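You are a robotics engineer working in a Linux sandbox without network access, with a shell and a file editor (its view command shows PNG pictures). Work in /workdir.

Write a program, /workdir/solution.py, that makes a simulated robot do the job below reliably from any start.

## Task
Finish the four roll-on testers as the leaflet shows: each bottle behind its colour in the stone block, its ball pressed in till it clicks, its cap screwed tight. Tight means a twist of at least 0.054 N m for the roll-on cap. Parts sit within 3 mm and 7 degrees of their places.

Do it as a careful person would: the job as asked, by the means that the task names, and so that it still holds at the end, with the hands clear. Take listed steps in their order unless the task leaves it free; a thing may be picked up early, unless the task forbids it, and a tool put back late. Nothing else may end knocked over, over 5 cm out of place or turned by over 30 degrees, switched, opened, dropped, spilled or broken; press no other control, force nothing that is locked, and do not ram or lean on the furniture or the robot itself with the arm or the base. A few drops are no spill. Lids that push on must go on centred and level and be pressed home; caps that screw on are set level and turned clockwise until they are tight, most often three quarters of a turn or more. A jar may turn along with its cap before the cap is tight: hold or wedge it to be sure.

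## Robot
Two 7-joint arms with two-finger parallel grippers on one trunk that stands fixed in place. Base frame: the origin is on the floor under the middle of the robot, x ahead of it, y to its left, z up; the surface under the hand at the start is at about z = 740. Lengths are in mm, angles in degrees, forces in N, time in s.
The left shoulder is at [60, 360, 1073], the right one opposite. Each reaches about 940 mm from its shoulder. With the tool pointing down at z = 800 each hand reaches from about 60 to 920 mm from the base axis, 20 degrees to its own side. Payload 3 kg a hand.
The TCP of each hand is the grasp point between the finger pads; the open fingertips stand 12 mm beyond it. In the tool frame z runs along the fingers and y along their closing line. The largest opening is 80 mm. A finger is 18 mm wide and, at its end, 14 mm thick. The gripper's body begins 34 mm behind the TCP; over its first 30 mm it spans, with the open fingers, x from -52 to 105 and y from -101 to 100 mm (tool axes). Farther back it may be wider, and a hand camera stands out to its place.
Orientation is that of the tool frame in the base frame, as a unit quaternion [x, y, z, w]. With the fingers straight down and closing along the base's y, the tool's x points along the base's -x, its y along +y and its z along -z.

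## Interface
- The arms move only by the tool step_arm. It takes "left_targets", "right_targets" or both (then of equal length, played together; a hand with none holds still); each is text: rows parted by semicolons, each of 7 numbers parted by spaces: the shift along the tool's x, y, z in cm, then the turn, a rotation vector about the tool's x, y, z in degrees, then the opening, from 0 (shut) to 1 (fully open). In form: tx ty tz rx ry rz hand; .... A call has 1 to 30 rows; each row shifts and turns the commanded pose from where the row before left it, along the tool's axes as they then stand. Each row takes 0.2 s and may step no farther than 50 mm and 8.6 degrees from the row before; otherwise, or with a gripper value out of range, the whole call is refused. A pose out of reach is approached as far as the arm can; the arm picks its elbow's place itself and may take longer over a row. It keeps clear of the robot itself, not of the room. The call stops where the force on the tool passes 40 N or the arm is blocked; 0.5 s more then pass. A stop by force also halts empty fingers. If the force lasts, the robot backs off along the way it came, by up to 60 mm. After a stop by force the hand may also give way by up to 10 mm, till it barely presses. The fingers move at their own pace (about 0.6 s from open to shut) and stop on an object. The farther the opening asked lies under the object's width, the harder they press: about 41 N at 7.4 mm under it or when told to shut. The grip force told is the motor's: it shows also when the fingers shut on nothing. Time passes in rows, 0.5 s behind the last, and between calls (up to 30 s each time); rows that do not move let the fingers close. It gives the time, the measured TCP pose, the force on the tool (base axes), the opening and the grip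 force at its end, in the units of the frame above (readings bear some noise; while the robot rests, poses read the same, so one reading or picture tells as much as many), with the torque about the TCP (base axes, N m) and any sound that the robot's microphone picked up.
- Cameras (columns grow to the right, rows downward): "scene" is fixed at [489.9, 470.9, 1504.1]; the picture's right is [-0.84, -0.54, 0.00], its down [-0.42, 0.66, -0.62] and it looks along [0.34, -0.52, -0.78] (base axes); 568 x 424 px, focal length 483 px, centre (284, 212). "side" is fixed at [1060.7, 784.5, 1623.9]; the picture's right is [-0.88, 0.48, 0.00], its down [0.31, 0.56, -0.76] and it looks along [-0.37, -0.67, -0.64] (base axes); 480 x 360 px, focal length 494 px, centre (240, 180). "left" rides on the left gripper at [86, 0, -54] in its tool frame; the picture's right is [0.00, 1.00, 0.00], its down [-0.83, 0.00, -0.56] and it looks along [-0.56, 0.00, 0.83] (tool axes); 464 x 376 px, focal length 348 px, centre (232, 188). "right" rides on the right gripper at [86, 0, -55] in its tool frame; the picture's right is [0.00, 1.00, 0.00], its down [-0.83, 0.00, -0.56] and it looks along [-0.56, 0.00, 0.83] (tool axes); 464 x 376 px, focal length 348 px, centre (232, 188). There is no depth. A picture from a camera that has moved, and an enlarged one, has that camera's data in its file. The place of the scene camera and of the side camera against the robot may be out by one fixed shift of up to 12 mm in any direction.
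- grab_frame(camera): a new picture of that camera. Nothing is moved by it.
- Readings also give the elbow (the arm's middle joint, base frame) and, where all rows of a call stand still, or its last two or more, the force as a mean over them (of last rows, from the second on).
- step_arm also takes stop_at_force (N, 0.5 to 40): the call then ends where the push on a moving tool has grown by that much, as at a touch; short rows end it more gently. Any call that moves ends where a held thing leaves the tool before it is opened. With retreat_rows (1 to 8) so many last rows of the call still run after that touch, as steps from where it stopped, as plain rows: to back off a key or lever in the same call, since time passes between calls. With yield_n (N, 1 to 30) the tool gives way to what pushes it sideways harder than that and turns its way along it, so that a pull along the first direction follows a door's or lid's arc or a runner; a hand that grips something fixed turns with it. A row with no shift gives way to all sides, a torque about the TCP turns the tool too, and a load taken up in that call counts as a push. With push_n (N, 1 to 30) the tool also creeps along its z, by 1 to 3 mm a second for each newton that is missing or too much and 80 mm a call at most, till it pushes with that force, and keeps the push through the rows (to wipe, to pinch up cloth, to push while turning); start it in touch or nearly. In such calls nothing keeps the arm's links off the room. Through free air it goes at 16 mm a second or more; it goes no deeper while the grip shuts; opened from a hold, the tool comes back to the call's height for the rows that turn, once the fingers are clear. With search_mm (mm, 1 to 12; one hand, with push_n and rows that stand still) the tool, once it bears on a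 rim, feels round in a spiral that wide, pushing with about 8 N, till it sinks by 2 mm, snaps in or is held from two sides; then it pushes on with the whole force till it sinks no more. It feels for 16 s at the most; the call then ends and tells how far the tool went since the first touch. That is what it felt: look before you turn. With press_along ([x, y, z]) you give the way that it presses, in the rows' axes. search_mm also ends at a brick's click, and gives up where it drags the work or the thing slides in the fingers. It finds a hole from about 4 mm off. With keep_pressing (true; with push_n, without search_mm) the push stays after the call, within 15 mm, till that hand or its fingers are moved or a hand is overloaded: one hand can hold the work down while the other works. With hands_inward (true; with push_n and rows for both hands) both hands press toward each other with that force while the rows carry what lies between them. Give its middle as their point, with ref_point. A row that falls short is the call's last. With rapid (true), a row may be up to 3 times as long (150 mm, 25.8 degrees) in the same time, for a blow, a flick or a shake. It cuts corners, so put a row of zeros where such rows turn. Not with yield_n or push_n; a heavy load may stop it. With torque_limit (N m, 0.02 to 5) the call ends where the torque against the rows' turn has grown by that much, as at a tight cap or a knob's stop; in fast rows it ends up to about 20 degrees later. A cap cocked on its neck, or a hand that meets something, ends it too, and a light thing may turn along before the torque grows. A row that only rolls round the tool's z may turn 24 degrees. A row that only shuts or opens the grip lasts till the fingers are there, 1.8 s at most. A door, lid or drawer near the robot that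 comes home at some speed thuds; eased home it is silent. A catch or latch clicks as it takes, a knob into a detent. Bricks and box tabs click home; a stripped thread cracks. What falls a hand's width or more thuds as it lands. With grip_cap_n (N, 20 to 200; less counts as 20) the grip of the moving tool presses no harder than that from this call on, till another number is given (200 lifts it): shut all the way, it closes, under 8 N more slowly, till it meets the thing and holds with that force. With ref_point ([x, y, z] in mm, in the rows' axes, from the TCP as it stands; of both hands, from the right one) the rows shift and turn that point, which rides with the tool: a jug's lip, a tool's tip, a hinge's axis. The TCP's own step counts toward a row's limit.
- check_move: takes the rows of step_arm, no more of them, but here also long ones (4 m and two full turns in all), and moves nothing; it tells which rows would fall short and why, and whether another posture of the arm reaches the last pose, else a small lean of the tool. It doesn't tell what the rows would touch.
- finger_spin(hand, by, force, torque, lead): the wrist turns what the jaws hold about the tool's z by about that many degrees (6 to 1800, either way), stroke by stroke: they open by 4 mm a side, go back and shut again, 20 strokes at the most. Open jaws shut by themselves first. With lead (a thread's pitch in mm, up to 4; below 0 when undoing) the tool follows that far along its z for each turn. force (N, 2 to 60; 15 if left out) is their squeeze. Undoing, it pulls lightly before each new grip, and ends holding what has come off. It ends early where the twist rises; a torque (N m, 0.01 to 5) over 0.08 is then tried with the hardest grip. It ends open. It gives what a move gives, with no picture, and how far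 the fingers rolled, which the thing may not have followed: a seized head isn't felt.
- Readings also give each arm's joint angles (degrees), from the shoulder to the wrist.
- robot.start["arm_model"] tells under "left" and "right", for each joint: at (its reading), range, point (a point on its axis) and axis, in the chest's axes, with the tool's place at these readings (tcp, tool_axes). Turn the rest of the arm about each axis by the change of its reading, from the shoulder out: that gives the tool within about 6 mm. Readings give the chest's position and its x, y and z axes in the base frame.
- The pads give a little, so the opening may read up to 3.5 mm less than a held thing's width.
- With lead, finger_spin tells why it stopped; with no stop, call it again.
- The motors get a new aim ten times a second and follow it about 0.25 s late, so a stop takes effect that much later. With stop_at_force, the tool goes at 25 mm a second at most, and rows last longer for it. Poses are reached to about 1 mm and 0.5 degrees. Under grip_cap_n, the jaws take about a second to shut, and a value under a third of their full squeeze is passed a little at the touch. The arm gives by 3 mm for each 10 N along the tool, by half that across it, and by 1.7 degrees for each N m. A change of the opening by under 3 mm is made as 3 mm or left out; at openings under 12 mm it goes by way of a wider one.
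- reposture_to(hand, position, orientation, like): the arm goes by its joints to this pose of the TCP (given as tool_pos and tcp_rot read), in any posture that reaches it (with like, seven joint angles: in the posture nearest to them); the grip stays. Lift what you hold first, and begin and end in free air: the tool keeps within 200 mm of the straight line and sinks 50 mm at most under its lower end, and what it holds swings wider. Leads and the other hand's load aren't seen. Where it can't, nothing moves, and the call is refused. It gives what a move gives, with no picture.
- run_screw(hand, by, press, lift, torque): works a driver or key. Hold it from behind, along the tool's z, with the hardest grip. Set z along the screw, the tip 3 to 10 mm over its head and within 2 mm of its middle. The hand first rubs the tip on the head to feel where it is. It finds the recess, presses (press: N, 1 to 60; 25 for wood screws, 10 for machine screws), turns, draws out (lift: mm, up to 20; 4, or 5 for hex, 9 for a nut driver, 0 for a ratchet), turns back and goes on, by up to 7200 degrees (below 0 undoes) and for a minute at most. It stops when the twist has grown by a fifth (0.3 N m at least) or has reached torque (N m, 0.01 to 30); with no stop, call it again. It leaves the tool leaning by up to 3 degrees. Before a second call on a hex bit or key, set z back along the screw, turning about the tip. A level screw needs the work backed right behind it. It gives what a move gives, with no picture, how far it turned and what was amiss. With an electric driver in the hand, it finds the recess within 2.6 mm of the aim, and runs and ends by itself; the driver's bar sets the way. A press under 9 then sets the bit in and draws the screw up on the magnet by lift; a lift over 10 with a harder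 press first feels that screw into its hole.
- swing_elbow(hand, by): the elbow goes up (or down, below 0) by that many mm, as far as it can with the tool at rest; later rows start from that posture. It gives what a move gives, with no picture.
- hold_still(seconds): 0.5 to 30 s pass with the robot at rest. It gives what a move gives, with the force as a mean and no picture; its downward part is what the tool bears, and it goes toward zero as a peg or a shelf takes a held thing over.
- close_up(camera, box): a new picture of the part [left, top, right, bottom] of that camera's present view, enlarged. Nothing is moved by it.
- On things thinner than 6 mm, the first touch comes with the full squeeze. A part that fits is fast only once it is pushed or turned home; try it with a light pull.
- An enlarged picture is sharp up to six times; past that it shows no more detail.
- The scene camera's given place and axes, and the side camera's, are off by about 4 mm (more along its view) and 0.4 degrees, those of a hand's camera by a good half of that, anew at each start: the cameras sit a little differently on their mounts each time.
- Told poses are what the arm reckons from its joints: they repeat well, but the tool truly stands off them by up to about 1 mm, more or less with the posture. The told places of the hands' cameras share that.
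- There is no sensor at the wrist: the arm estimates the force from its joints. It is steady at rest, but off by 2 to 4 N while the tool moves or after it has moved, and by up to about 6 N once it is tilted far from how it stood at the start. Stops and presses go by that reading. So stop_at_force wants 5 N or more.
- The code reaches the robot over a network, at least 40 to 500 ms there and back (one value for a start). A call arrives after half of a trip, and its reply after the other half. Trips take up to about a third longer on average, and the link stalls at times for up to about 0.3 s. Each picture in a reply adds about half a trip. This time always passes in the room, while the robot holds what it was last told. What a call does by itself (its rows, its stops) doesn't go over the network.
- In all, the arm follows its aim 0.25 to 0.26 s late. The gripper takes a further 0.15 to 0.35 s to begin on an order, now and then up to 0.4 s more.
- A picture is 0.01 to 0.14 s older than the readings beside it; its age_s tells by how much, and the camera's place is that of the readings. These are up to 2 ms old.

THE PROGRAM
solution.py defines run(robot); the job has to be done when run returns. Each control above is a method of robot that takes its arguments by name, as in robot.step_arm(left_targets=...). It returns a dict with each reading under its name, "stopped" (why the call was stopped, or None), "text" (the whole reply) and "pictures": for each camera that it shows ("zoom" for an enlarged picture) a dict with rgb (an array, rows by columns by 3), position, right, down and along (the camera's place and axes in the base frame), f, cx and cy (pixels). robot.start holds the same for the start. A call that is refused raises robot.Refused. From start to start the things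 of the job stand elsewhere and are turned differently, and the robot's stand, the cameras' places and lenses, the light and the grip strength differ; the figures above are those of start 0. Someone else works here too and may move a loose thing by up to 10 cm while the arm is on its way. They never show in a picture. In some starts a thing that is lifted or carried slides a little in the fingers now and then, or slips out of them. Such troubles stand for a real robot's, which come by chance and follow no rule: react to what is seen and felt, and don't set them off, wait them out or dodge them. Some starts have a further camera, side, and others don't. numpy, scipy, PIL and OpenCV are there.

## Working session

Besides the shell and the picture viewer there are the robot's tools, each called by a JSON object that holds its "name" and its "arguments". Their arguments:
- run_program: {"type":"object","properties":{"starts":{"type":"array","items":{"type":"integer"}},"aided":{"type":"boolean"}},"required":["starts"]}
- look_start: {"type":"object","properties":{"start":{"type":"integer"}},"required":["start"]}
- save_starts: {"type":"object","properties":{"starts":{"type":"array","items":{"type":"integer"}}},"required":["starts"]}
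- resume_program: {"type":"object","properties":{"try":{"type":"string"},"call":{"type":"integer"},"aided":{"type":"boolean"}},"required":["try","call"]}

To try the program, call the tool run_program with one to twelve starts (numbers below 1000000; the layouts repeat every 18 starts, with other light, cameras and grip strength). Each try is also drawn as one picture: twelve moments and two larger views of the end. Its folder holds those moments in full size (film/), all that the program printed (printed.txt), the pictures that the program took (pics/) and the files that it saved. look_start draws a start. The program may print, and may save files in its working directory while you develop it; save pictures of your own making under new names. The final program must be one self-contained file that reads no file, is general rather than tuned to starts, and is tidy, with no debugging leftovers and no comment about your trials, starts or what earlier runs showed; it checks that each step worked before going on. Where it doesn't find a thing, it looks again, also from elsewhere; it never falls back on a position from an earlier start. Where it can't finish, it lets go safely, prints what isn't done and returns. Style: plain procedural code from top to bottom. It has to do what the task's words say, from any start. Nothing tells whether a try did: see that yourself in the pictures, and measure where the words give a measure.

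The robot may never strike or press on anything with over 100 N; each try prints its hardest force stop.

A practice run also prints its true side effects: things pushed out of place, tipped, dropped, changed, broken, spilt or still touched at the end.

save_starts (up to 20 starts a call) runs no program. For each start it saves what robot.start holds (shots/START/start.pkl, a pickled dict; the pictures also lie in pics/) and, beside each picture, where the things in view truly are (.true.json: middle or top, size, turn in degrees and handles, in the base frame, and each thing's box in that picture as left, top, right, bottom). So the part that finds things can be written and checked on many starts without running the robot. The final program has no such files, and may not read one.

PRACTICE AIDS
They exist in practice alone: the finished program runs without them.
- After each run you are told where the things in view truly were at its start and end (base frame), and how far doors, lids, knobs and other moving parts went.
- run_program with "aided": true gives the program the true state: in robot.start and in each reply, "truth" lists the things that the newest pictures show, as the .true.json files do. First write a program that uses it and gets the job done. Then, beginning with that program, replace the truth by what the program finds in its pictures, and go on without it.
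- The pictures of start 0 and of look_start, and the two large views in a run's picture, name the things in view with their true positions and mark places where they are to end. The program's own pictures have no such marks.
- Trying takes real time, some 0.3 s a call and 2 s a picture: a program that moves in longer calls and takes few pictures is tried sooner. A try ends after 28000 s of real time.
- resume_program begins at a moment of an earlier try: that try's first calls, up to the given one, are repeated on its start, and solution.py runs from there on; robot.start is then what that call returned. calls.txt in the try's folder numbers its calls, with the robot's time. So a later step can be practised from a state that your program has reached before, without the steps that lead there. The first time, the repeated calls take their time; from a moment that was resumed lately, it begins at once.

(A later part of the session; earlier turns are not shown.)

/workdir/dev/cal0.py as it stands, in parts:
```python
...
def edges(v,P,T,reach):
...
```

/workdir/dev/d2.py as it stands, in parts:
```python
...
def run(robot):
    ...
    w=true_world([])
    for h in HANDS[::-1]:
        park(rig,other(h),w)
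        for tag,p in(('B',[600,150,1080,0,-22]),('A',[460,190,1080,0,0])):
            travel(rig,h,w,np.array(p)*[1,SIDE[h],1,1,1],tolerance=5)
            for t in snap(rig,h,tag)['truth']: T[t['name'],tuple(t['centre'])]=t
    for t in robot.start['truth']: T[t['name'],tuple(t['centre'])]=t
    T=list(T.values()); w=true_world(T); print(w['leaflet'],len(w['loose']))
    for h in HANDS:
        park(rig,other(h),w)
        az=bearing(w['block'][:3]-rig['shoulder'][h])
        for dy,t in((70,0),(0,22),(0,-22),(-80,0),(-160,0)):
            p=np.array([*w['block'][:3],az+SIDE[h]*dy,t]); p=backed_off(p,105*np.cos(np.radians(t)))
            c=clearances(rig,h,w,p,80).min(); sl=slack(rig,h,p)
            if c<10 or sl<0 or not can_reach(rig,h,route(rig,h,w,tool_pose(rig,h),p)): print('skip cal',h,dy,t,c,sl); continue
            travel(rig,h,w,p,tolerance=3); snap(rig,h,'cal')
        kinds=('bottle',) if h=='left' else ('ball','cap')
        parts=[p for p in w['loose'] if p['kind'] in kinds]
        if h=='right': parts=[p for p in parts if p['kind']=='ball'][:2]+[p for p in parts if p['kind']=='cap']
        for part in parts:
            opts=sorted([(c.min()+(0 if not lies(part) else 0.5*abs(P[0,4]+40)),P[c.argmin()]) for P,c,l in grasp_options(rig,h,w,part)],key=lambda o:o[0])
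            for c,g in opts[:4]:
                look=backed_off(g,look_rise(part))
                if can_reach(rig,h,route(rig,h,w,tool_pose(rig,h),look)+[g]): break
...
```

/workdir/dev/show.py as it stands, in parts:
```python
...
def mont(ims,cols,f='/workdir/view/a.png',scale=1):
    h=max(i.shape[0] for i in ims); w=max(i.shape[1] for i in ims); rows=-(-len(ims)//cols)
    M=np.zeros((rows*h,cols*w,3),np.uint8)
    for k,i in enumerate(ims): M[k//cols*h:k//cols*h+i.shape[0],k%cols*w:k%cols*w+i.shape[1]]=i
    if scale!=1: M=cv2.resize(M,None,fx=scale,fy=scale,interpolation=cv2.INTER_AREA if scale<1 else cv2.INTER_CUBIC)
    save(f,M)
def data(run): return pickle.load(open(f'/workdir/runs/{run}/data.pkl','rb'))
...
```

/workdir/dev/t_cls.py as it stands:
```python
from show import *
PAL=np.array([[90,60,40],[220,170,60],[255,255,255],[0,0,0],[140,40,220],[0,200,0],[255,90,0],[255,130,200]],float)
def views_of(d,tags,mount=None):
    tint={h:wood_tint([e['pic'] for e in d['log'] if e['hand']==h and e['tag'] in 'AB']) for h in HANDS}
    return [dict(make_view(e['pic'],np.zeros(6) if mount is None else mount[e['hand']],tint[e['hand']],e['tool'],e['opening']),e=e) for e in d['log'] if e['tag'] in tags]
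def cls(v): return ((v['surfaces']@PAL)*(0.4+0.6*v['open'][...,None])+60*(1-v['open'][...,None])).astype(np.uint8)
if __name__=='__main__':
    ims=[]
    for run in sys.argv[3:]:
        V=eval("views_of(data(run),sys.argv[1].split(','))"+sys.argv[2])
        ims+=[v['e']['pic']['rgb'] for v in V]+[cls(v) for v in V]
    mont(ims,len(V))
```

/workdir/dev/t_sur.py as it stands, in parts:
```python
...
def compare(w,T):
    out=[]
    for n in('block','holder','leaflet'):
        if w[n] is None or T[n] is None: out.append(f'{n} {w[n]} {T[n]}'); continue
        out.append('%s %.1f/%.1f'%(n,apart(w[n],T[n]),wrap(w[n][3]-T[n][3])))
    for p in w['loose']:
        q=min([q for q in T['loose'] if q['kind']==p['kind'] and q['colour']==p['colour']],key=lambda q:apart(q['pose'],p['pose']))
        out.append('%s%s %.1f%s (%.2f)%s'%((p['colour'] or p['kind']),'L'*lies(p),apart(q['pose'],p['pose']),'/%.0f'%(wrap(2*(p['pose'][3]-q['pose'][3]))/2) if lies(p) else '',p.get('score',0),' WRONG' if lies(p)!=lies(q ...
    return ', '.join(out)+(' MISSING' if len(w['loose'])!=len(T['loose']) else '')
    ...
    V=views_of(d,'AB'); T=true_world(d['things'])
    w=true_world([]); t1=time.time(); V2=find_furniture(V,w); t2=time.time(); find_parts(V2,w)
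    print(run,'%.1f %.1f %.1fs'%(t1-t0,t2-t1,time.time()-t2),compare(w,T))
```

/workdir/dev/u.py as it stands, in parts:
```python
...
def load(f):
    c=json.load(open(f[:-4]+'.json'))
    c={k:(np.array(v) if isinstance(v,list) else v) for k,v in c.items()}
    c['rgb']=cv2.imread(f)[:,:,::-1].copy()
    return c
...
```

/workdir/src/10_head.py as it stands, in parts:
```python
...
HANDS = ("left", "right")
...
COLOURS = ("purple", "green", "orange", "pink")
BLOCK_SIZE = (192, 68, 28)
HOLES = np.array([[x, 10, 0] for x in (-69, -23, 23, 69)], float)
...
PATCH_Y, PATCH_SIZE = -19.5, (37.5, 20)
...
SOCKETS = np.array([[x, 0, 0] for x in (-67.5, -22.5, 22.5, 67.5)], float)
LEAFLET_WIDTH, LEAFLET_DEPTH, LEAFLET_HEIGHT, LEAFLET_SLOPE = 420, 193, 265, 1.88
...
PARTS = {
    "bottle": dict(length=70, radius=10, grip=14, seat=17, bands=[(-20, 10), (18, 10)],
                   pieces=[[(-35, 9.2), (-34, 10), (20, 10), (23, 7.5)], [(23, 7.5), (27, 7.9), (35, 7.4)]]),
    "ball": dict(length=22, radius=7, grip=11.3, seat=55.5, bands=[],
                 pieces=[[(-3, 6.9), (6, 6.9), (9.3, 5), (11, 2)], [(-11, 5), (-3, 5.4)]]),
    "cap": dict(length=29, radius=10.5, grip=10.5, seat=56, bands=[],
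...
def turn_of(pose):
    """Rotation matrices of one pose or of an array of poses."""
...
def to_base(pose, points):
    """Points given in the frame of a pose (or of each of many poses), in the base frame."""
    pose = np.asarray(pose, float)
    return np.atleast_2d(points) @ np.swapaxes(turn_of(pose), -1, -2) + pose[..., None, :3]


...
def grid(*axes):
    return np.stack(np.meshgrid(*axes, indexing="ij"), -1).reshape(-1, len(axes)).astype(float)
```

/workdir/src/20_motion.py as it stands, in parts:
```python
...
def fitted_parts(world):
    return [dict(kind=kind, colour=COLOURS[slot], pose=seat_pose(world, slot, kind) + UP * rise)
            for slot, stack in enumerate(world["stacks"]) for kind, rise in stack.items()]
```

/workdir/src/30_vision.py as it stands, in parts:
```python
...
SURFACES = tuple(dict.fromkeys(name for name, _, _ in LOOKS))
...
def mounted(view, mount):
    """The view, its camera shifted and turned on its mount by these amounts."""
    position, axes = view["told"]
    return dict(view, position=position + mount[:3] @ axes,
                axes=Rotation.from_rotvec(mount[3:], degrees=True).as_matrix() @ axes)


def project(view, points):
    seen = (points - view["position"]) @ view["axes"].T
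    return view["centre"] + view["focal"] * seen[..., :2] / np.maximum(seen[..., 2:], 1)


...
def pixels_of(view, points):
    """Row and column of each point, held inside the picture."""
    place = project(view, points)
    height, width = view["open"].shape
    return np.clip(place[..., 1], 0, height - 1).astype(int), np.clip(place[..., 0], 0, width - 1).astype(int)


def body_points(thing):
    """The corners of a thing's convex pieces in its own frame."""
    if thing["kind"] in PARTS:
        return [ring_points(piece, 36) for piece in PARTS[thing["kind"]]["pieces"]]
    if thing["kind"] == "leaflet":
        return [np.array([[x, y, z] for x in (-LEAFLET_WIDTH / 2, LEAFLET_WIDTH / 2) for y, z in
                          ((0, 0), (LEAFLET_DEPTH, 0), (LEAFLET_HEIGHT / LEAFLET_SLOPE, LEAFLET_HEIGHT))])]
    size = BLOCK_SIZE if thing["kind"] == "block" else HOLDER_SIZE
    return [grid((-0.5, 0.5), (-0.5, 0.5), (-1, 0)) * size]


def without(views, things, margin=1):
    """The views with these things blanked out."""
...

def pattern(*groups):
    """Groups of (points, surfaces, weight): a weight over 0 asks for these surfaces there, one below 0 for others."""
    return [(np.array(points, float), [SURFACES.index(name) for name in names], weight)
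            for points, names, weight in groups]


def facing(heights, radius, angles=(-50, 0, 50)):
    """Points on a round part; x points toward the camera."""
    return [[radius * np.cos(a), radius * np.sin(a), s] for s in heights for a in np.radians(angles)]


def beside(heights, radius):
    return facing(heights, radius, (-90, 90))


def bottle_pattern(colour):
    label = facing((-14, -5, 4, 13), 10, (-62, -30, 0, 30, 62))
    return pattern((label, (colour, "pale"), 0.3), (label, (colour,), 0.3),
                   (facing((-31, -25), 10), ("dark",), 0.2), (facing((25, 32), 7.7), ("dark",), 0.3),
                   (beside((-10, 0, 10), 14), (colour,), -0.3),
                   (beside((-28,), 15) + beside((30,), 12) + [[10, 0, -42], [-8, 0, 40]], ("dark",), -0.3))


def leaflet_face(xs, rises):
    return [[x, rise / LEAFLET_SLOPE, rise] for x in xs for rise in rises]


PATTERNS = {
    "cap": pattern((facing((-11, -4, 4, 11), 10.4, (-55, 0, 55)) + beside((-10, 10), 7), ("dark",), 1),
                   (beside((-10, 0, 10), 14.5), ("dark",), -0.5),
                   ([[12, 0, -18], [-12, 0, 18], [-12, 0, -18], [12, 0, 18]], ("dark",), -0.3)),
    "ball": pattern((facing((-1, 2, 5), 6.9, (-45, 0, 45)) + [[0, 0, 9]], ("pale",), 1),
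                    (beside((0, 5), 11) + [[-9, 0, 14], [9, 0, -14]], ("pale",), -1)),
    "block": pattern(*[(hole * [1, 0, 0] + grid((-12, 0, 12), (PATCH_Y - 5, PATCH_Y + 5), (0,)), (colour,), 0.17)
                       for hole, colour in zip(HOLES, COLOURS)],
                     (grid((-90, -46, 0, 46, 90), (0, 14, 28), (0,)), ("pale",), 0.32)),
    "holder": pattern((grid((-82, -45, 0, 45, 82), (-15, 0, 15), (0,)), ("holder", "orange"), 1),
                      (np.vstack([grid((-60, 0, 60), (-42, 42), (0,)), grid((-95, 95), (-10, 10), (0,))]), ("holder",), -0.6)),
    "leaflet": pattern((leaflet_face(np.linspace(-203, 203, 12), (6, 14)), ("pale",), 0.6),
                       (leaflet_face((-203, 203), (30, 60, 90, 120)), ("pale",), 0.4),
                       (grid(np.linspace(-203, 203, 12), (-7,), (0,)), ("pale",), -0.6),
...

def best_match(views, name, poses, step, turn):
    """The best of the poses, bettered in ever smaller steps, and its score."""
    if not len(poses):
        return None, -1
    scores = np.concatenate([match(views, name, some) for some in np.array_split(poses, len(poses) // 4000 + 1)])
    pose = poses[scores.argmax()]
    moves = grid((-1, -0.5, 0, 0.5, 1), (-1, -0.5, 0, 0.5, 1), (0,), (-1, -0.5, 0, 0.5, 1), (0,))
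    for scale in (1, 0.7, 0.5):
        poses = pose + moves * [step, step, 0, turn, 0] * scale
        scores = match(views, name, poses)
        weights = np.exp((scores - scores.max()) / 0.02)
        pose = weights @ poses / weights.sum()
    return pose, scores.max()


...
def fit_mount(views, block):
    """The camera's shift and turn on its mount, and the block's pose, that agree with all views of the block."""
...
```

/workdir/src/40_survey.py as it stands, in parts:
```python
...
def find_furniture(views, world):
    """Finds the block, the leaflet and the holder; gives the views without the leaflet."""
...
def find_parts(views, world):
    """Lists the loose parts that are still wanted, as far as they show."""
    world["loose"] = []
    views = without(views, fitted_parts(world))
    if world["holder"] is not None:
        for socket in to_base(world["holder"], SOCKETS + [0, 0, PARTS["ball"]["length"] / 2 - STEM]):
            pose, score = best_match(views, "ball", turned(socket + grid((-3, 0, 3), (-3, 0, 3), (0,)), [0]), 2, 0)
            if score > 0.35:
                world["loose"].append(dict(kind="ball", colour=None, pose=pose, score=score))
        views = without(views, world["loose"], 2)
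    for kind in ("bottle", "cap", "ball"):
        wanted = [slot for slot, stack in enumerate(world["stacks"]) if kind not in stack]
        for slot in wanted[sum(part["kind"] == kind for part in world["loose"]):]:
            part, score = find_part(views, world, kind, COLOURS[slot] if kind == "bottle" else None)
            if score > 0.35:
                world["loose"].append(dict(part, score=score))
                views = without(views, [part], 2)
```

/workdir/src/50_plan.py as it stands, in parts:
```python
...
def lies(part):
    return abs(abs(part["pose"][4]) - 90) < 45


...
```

```bash
cd /workdir/dev && sed -i "s/'L'\*lies(p)/'L'*int(lies(p))/" t_sur.py && python3 t_sur.py 013_start1 013_start20 013_start4 011_start0 011_start5
```

```text
013_start1 0.4 0.2 1.2s block 2.9/0.4, holder 8.2/0.6, leaflet 0.8/-0.5, ball 2.8 (0.86), ball 2.7 (0.86), ball 2.1 (0.86), ball 2.8 (0.87), purpleL 194.5/58 (0.44) WRONG, greenL 240.0/-36 (0.55) WRONG, orange 2.6 (0.62), pink 2.1 (0.57), capL 2.4/-0 (0.79), capL 4.0/-2 (0.74), capL 1.6/27 (0.47) WRONG, cap 72.2 (0.54) WRONG
013_start20 0.4 0.2 1.1s block 2.1/-0.3, holder 8.3/0.1, leaflet 2.3/0.5, ball 1.9 (0.68), ball 1.1 (0.63), ball 0.4 (0.81), ball 0.4 (0.86), purple 3.1 (0.54), green 2.5 (0.61), orangeL 225.1/54 (0.49) WRONG, pink 2.7 (0.63), capL 1.4/1 (0.86), cap 0.9 (0.62), cap 7.1 (0.49), capL 4.3/76 (0.44) WRONG
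013_start4 0.4 0.2 1.2s block 1.8/0.3, holder 3.3/-1.1, leaflet 5.3/0.3, ball 4.6 (0.66), ball 2.4 (0.61), ball 3.1 (0.80), ball 2.3 (0.67), purple 1.0 (0.59), green 1.6 (0.56), orange 1.6 (0.61), pink 0.3 (0.64), capL 2.2/5 (0.75), cap 10.6 (0.60) WRONG, capL 3.0/-45 (0.52) WRONG, capL 1.8/-85 (0.50) WRONG
011_start0 0.4 0.2 1.2s block 1.7/0.3, holder 7.4/0.0, leaflet [894.35  45.59 740.   -92.73   0.  ] None, ball 0.8 (0.78), ball 0.4 (0.71), ball 1.3 (0.83), ball 1.3 (0.84), purple 0.8 (0.57), green 1.7 (0.69), orange 2.3 (0.52), pink 3.1 (0.54), capL 1.4/1 (0.76), capL 2.6/-2 (0.80), cap 5.0 (0.55), capL 3.4/35 (0.48) WRONG
011_start5 0.4 0.2 1.2s block 1.4/0.3, holder 6.3/-0.8, leaflet 1.5/1.9, ball 2.9 (0.54), ball 2.8 (0.64), ball 1.9 (0.51), ball 2.9 (0.47), purple 2.9 (0.74), green 4.1 (0.72), orange 3.7 (0.45), pink 5.8 (0.65), capL 3.5/-1 (0.74), cap 9.3 (0.63) WRONG, cap 7.1 (0.53), capL 5.4/-88 (0.47) WRONG
```

```bash
cd /workdir && python3 - <<'E'
s=open('/workdir/src/30_vision.py').read()
a=s.index("def pattern(*groups)"); b=s.index("def best_match(")
new='''def pattern(*groups):
    """Groups of (points, surfaces, weight): a weight over 0 asks for these surfaces there, one below 0 for others.

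    The first group has to show at least in part."""
    return [(np.array(points, float), [SURFACES.index(name) for name in names], weight)
            for points, names, weight in groups]


def facing(heights, radius, angles):
    """Points on a round part's side, at angles from the camera's direction. See round_axes for the five numbers."""
    return [[radius * np.cos(a), radius * np.sin(a), s, 0, 0] for s in heights for a in np.radians(angles)]


def flanks(heights, radius):
    return facing(heights, radius, (-90, 90))


def rim(height, radius, margin):
    """Points round the outline of a round part's end, a margin outside it."""
    end = np.sign(height)
    return [[0, (radius + margin) * np.sin(a), height, end * radius * np.cos(a), end * margin * np.cos(a)]
            for a in np.radians((-55, -20, 20, 55))]


def round_axes(view, poses):
    """For each pose: toward the camera, across, along the axis, and the axis as the camera sees it, foreshortened
    like an end's face and at full length. Also the sine of the angle under which the axis is seen."""
    axis, sight = turn_of(poses)[..., 2], view["position"] - poses[:, :3] + 1e-3
    sight /= np.linalg.norm(sight, axis=1, keepdims=True)
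    across = np.cross(axis, sight)
    sine = np.linalg.norm(across, axis=1, keepdims=True)
    across /= sine
    upward = np.cross(sight, across)
    return np.stack([np.cross(across, axis), across, axis, upward * np.sqrt(1.0001 - sine ** 2), upward], 1), sine[:, 0]


def bottle_pattern(colour):
    label = facing((-15, -5, 5, 14), 10, (-62, -30, 0, 30, 62))
    return pattern((label, (colour,), 0.2), (label, (colour, "pale"), 0.35),
                   (facing((-31, -25), 10, (-50, 0, 50)), ("dark",), 0.2),
                   (facing((23, 28), 7.7, (-50, 0, 50)) + rim(34, 7.5, -3), ("dark",), 0.3),
                   (flanks((-10, 0, 10), 13.5), (colour,), -0.25),
                   (flanks((-28,), 14) + flanks((32,), 12) + rim(-35, 10, 3.5) + rim(35, 7.5, 3.5), ("dark",), -0.4))


def leaflet_face(xs, rises):
    return [[x, rise / LEAFLET_SLOPE, rise] for x in xs for rise in rises]


PATTERNS = {
    "cap": pattern((flanks((-10, 0, 10), 8) + flanks((-8, 8), 2) + rim(-14.5, 10.4, -2.5) + rim(14.5, 10, -2.5), ("dark",), 1),
                   (flanks((-12, 0, 12), 13) + rim(-14.5, 10.4, 2.5) + rim(14.5, 10, 2.5), ("dark",), -0.8)),
    "ball": pattern((flanks((0, 4), 4.5) + flanks((2,), 1) + rim(-3, 6.9, -2.5) + rim(8, 6, -2.5), ("pale",), 1),
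                    (flanks((0, 5), 9.5) + rim(-11, 5.4, 2.5) + rim(9, 6, 2.5), ("pale",), -0.8)),
    "block": pattern(*[(hole * [1, 0, 0] + grid((-15, 0, 15), (PATCH_Y - 6, PATCH_Y + 6), (0,)), (colour,), 0.17)
                       for hole, colour in zip(HOLES, COLOURS)],
                     (grid((-91, -46, 0, 46, 91), (-4, 14, 29), (0,)), ("pale",), 0.32)),
    "holder": pattern((grid((-84, -45, 0, 45, 84), (-16, 0, 16), (0,)), ("holder", "orange"), 1),
                      (grid((-60, 0, 60), (-26, 26), (0,)), ("holder",), -0.25),
                      (grid((-93, 93), (-10, 10), (0,)), ("holder",), -0.25),
                      (SOCKETS + [0, 0, 2], ("holder", "orange"), -0.15)),
    "leaflet": pattern((leaflet_face(np.linspace(-203, 203, 12), (6, 14)), ("pale",), 0.6),
                       (leaflet_face((-203, 203), (30, 60, 90, 120)), ("pale",), 0.4),
                       (grid(np.linspace(-203, 203, 12), (-7,), (0,)), ("pale",), -0.6),
                       (leaflet_face((-218, 218), (6, 20, 40)), ("pale",), -0.4)),
    "leaflet foot": pattern(([[0, 12, 12]], ("pale",), 1), ([[0, -16, -6]], ("pale",), -1)),
    **{colour + " spot": pattern((grid((-8, 0, 8), (-8, 0, 8), (3,)), (colour,), 1)) for colour in COLOURS},
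    **{colour: bottle_pattern(colour) for colour in COLOURS}}


def match(views, name, poses):
    """How well a pattern shows at each pose: about 1 at best, 0 or less where it is out of sight."""
    shown, seen = np.zeros((2, len(PATTERNS[name]), len(poses)))
    for view in views:
        axes, worth = np.swapaxes(turn_of(poses), 1, 2), 1
        if name in PARTS or name in COLOURS:
            axes, sine = round_axes(view, poses)
            worth = np.minimum(2 * sine, 1) ** 2 if name in COLOURS else 1
        for k, (points, surfaces, _) in enumerate(PATTERNS[name]):
            rows, columns = pixels_of(view, points @ axes + poses[:, None, :3])
            visible = view["open"][rows, columns]
            shown[k] += worth * (visible * sum(view["surfaces"][rows, columns, s] for s in surfaces)).mean(1)
            seen[k] += worth * visible.mean(1)
    weights = np.array([weight for _, _, weight in PATTERNS[name]])
    shares = (shown + 0.05 * (weights < 0)[:, None]) / (seen + 0.1)
    return weights @ shares * np.minimum(shares[0] / 0.15, 1)


'''
s=s[:a]+new+s[b:]
s=s.replace('''    size = BLOCK_SIZE if''','''    if thing["kind"] == "patches":
        return [grid((-88, 88), (PATCH_Y - 11, PATCH_Y + 11), (0,))]
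    size = BLOCK_SIZE if''')
open('/workdir/src/30_vision.py','w').write(s)
s=open('/workdir/src/40_survey.py').read()
s=s.replace("views = without(views, fitted_parts(world))",'views = without(views, fitted_parts(world) + [dict(kind="patches", pose=world["block"])], 2)')
open('/workdir/src/40_survey.py','w').write(s)
s=open('/workdir/dev/t_sur.py').read()
s=s.replace("find_parts(V2,w)\n","""
    M={}
    for h in HANDS:
        try: M[h],b=fit_mount([v for v in views_of(d,['cal','A','B']) if v['e']['hand']==h],w['block']); print('   ',h,M[h],b[:4]-T['block'][:4])
        except Trouble as e: print(e); M[h]=np.zeros(6)
    pickle.dump(M,open(f'/workdir/runs/{run}/mount.pkl','wb'))
    V=[mounted(v,M[v['e']['hand']]) for v in V]; t2=time.time(); V2=find_furniture(V,w); find_parts(V2,w)
""")
open('/workdir/dev/t_sur.py','w').write(s)
E
cd dev && python3 t_sur.py 013_start1 013_start20 013_start4 011_start0 011_start5
```

```text
    left [ 1.17  1.27 -0.74 -0.03 -0.11 -0.08] [0.03 0.71 0.34 0.02]
    right [-0.72  2.08 -4.09  0.21  0.25  0.03] [ 0.09 -0.44  0.21  0.02]
013_start1 0.4 3.0 1.1s block 0.1/0.1, holder 2.0/0.1, leaflet 2.8/-0.1, ball 1.6 (0.92), ball 1.7 (0.91), ball 3.1 (0.91), ball 2.4 (0.91), purple 1.0 (0.46), green 3.2 (0.49), orange 0.4 (0.69), pink 1.1 (0.69), capL 0.4/1 (0.88), capL 0.7/-3 (0.84), cap 0.2 (0.79), cap 1.1 (0.73)
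    left [ 0.85  1.38  0.2   0.12 -0.03  0.11] [ 0.45 -0.93 -0.4  -0.49]
    right [ 0.07  1.56  3.   -0.13  0.1  -0.01] [ 0.06  0.27  0.06 -0.5 ]
013_start20 0.4 2.6 1.0s block 0.1/-0.3, holder 5.2/0.3, leaflet 2.8/-0.1, ball 0.8 (0.91), ball 0.7 (0.91), ball 0.4 (0.91), ball 0.5 (0.91), purple 0.4 (0.64), green 0.6 (0.72), orange 0.8 (0.52), pink 0.1 (0.74), cap 0.6 (0.88), capL 0.1/2 (0.85), cap 0.2 (0.79), cap 2.5 (0.64)
    left [-0.38  1.53  1.62 -0.05  0.   -0.11] [ 0.6  -1.41  0.08 -0.39]
    right [-0.52 -1.1   1.66 -0.09  0.02  0.19] [ 0.53  0.4   0.2  -0.1 ]
013_start4 0.3 2.6 1.0s block 1.0/-0.0, holder 2.2/0.3, leaflet 3.2/-0.3, ball 0.3 (0.92), ball 0.3 (0.90), ball 1.7 (0.90), ball 2.0 (0.89), purple 1.2 (0.66), green 0.7 (0.64), orange 0.5 (0.68), pink 1.7 (0.74), cap 0.5 (0.86), capL 0.2/5 (0.83), cap 0.2 (0.82), cap 1.0 (0.84)
    left [ 0.03  0.14 -1.16  0.01 -0.15 -0.05] [-1.44 -0.27  1.32  0.17]
    right [-0.21  0.15  0.36  0.11  0.   -0.23] [-0.12  0.2   0.53  0.2 ]
011_start0 0.4 2.5 1.0s block 0.4/0.3, holder 1.0/-0.4, leaflet [895.75  44.16 740.   -92.52   0.  ] None, ball 0.7 (0.94), ball 1.3 (0.92), ball 2.1 (0.92), ball 0.8 (0.92), purple 0.6 (0.63), green 0.6 (0.74), orange 0.9 (0.58), pink 0.5 (0.62), capL 0.8/-0 (0.84), capL 0.7/-2 (0.85), cap 1.5 (0.83), cap 0.9 (0.74)
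    left [-1.55 -0.45 -4.77  0.37  0.04  0.11] [-1.11 -0.44  0.72  0.15]
    right [-1.52 -0.01 -3.91 -0.45 -0.04  0.06] [ 0.74 -0.13  0.19  0.09]
011_start5 0.4 2.5 1.1s block 0.7/0.3, holder 0.6/0.7, leaflet 2.0/0.5, ball 0.4 (0.79), ball 1.5 (0.93), ball 1.2 (0.94), ball 0.9 (0.94), purple 1.7 (0.82), green 0.6 (0.77), orange 2.8 (0.53), pink 1.0 (0.79), capL 1.6/-0 (0.91), cap 1.0 (0.84), cap 0.2 (0.80), cap 1.1 (0.86)
```

```bash
cd /workdir/dev && cat > t_loc.py <<'E'
from t_sur import *
def overlay(v,thing,edges,half,out=380):
    rgb=v['e']['pic']['rgb']; c=project(v,thing['pose'][:3]); s=out/(2*half)
    A=np.array([[s,0,out/2-s*c[0]+0.5*s-0.5],[0,s,out/2-s*c[1]+0.5*s-0.5]])
    im=cv2.warpAffine((255*(rgb/255.)**0.6).astype(np.uint8),A,(out,out),flags=cv2.INTER_CUBIC)
    for p,e,w in zip(project(v,to_base(thing['pose'],edges['points'])),edges['pixels'],edges['weights']):
        cv2.circle(im,tuple((((p-c)*s+out/2-0.5)*16).astype(int)),20,(0,255,255),-1,cv2.LINE_AA,4)
        if w>0.2: cv2.circle(im,tuple((((e-c)*s+out/2-0.5)*16).astype(int)),14,(255,0,0),-1,cv2.LINE_AA,4)
    return im
if __name__=='__main__':
  ims=[]
  for run in sys.argv[1:]:
    d=data(run); M=pickle.load(open(f'/workdir/runs/{run}/mount.pkl','rb'))
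    for v in views_of(d,['look','zoom'],M):
        e=v['e']; p=dict(e['part']); t=p['pose'].copy()
        if e['tag']=='look':
            pose,score=best_match([v],p['colour'] or p['kind'],t+grid(np.arange(-12,13,3),np.arange(-12,13,3),(0,),(-15,0,15) if lies(p) else (0,),(0,)),2,8*lies(p))
            last=pose
        if score<0.3: print('absent',score); continue
        p['pose']=last
        floor=762-0.3 if p['kind']=='ball' else 0
        pose,q,ed=fit(v,p,(3,3,0,10*lies(p),0),floor=floor)
        pz,qz,_=fit(v,dict(p,pose=pose),(3,3,5,10*lies(p),0),floor=floor)
        msg=''
        if lies(p):
            p2=dict(p,pose=last+[0,0,0,180,0]); pose2,q2,_=fit(v,p2,(3,3,0,10,0)); msg='flip %.2f'%q2
        print(run,e['tag'],p['kind'],'score %.2f'%score,(last-t)[:4],'fit',(pose-t)[:4],'q %.2f'%q,'freez',(pz-t)[:3],'%.2f'%qz,msg)
        ims.append(overlay(v,dict(p,pose=pose),ed,{'bottle':75,'cap':55,'ball':35}[p['kind']]*v['focal']/348))
  mont(ims[:15],5)
E
python3 t_loc.py 013_start20 013_start4 013_start1
```

```text
013_start20 look bottle score 0.75 [ 0.12 -1.28  0.    0.  ] fit [-0.17 -0.45 -0.    0.  ] q 0.61 freez [ 0.01 -0.78 -0.64] 0.61 
013_start20 look bottle score 0.70 [-0.58 -0.12 -0.    0.  ] fit [-0.41 -0.73 -0.   -0.  ] q 0.72 freez [ 0.02 -1.01 -0.68] 0.66 
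013_start20 look bottle score 0.77 [ 1.35 -0.5  -0.    0.  ] fit [ 0.34 -0.58 -0.   -0.  ] q 0.69 freez [ 1.23 -0.83 -1.01] 0.68 
013_start20 look bottle score 0.78 [ 0.18 -0.58  0.   -0.  ] fit [ 0.42 -0.6  -0.    0.  ] q 0.62 freez [ 0.84 -1.28 -1.46] 0.63 
013_start20 look ball score 0.86 [ 0.41  2.42  0.   -0.  ] fit [ 0.09  0.86  0.   -0.  ] q 0.66 freez [-1.34 -2.22  3.6 ] 0.92 
013_start20 look ball score 0.84 [ 0.79  2.87 -0.    0.  ] fit [ 0.28  1.14  0.   -0.  ] q 0.65 freez [-1.13 -1.95  3.63] 0.95 
013_start20 look cap score 0.45 [-0.32 -2.11  0.    0.  ] fit [0.3  0.74 0.   0.  ] q 0.78 freez [ 0.21 -0.28  1.08] 0.83 
013_start20 zoom cap score 0.45 [-0.32 -2.11  0.    0.  ] fit [0.26 0.46 0.   0.  ] q 0.80 freez [ 0.27 -0.3   1.13] 0.95 
013_start20 look cap score 0.50 [-2.81 -0.28  0.    0.  ] fit [-0.05  0.41  0.   -0.  ] q 0.87 freez [-0.59  0.27  0.99] 0.93 
013_start20 zoom cap score 0.50 [-2.81 -0.28  0.    0.  ] fit [ 0.12  0.5   0.   -0.  ] q 0.88 freez [-0.52  0.32  1.03] 0.97 
013_start20 look cap score 0.85 [ 0.59  1.11 -0.    1.25] fit [0.19 0.32 0.   0.76] q 0.85 freez [0.15 0.14 0.73] 0.87 flip 0.77
013_start20 zoom cap score 0.85 [ 0.59  1.11 -0.    1.25] fit [0.14 0.32 0.   0.03] q 0.80 freez [0.18 0.18 0.6 ] 0.83 flip 0.76
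013_start20 look cap score 0.33 [-9.48  3.16 -0.   -0.  ] fit [-9.54  2.03 -0.   -0.  ] q 0.23 freez [-9.27  2.    0.31] 0.26 
013_start20 zoom cap score 0.33 [-9.48  3.16 -0.   -0.  ] fit [-9.65  1.95 -0.    0.  ] q 0.21 freez [-1.46  0.84 -3.13] 0.39 
013_start4 look bottle score 0.74 [ 0.33  0.16 -0.    0.  ] fit [-0.09 -0.49 -0.    0.  ] q 0.66 freez [ 0.14  0.08 -0.91] 0.63 
013_start4 look bottle score 0.64 [-0.67 -0.82 -0.    0.  ] fit [ 0.27 -1.2  -0.    0.  ] q 0.58 freez [ 1.12 -1.52 -1.36] 0.59 
013_start4 look bottle score 0.73 [ 1.96 -0.59  0.   -0.  ] fit [ 0.82 -0.91 -0.   -0.  ] q 0.66 freez [ 1.13 -1.08 -0.48] 0.66 
013_start4 look bottle score 0.70 [ 1.18 -0.69  0.    0.  ] fit [ 0.78 -0.8   0.   -0.  ] q 0.69 freez [ 0.78 -0.78 -0.03] 0.70 
013_start4 look ball score 0.84 [-0.33  1.88  0.   -0.  ] fit [0.03 0.65 0.   0.  ] q 0.70 freez [-1.21 -2.04  3.04] 0.92 
013_start4 look ball score 0.86 [-0.2   1.84  0.    0.  ] fit [-0.13  0.79  0.    0.  ] q 0.69 freez [-1.28 -1.73  2.83] 0.92 
013_start4 look cap score 0.75 [-0.85 -1.23  0.    0.  ] fit [0.2  0.75 0.   0.  ] q 0.87 freez [-0.07  0.25  0.87] 0.93 
013_start4 zoom cap score 0.75 [-0.85 -1.23  0.    0.  ] fit [0.2  0.83 0.   0.  ] q 0.79 freez [-0.21 -0.16  1.35] 0.97 
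absent -0.0001576053640903493
absent -0.0001576053640903493
013_start4 look cap score 0.80 [ 0.17  0.09 -0.    0.46] fit [ 0.11  0.06  0.   -0.05] q 0.73 freez [ 0.03 -0.37  1.01] 0.74 flip 0.60
013_start4 zoom cap score 0.80 [ 0.17  0.09 -0.    0.46] fit [ 0.28 -0.02  0.   -0.01] q 0.87 freez [ 0.15 -0.47  1.12] 0.91 flip 0.76
013_start4 look cap score 0.79 [0.18 0.1  0.   0.  ] fit [0.05 0.58 0.   0.  ] q 0.88 freez [-0.53  0.28  0.89] 0.95 
013_start4 zoom cap score 0.79 [0.18 0.1  0.   0.  ] fit [0.13 0.65 0.   0.  ] q 0.80 freez [-0.89  0.16  1.39] 0.97 
013_start1 look bottle score 0.75 [1.6 0.8 0.  0. ] fit [ 0.85  0.89  0.   -0.  ] q 0.65 freez [ 1.27  0.99 -0.96] 0.63 
013_start1 look bottle score 0.65 [ 0.95  0.07 -0.    0.  ] fit [ 0.94  0.36 -0.   -0.  ] q 0.64 freez [ 1.11  0.42 -0.17] 0.65 
013_start1 look bottle score 0.78 [0.26 0.36 0.   0.  ] fit [0.76 0.32 0.   0.  ] q 0.71 freez [0.66 0.31 0.12] 0.73 
013_start1 look bottle score 0.73 [ 0.26  1.1  -0.    0.  ] fit [ 0.73  0.76  0.   -0.  ] q 0.62 freez [0.61 0.69 0.19] 0.62 
013_start1 look ball score 0.86 [ 0.24  0.9  -0.    0.  ] fit [-0.34 -0.01  0.    0.  ] q 0.60 freez [-1.71 -3.18  3.92] 0.91 
013_start1 look ball score 0.86 [ 0.13  1.25 -0.    0.  ] fit [-0.31  0.22  0.    0.  ] q 0.62 freez [-1.64 -2.73  3.61] 0.86 
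013_start1 look cap score 0.31 [-5.7  -0.06 -0.    0.  ] fit [-5.   -0.29  0.   -0.  ] q 0.21 freez [-3.35 -1.63  1.32] 0.40 
013_start1 zoom cap score 0.31 [-5.7  -0.06 -0.    0.  ] fit [-3.85  0.02  0.   -0.  ] q 0.26 freez [-0.53 -0.56  1.34] 0.94 
013_start1 look cap score 0.61 [-0.51  0.66 -0.    0.  ] fit [ 0.75 -0.36 -0.    0.  ] q 0.84 freez [ 0.82 -0.4  -0.11] 0.81 
013_start1 zoom cap score 0.61 [-0.51  0.66 -0.    0.  ] fit [ 0.65 -0.48  0.   -0.  ] q 0.79 freez [ 0.43 -0.35  0.42] 0.82 
013_start1 look cap score 0.86 [-0.77 -0.51  0.    1.15] fit [ 0.1  -0.85 -0.    0.32] q 0.70 freez [-0.44 -0.52 -3.24] 0.81 flip 0.71
013_start1 zoom cap score 0.86 [-0.77 -0.51  0.    1.15] fit [ 0.16 -0.52 -0.    0.1 ] q 0.94 freez [ 0.02 -0.5  -0.8 ] 0.96 flip 0.92
absent -0.00013530063612837947
absent -0.00013530063612837947
```

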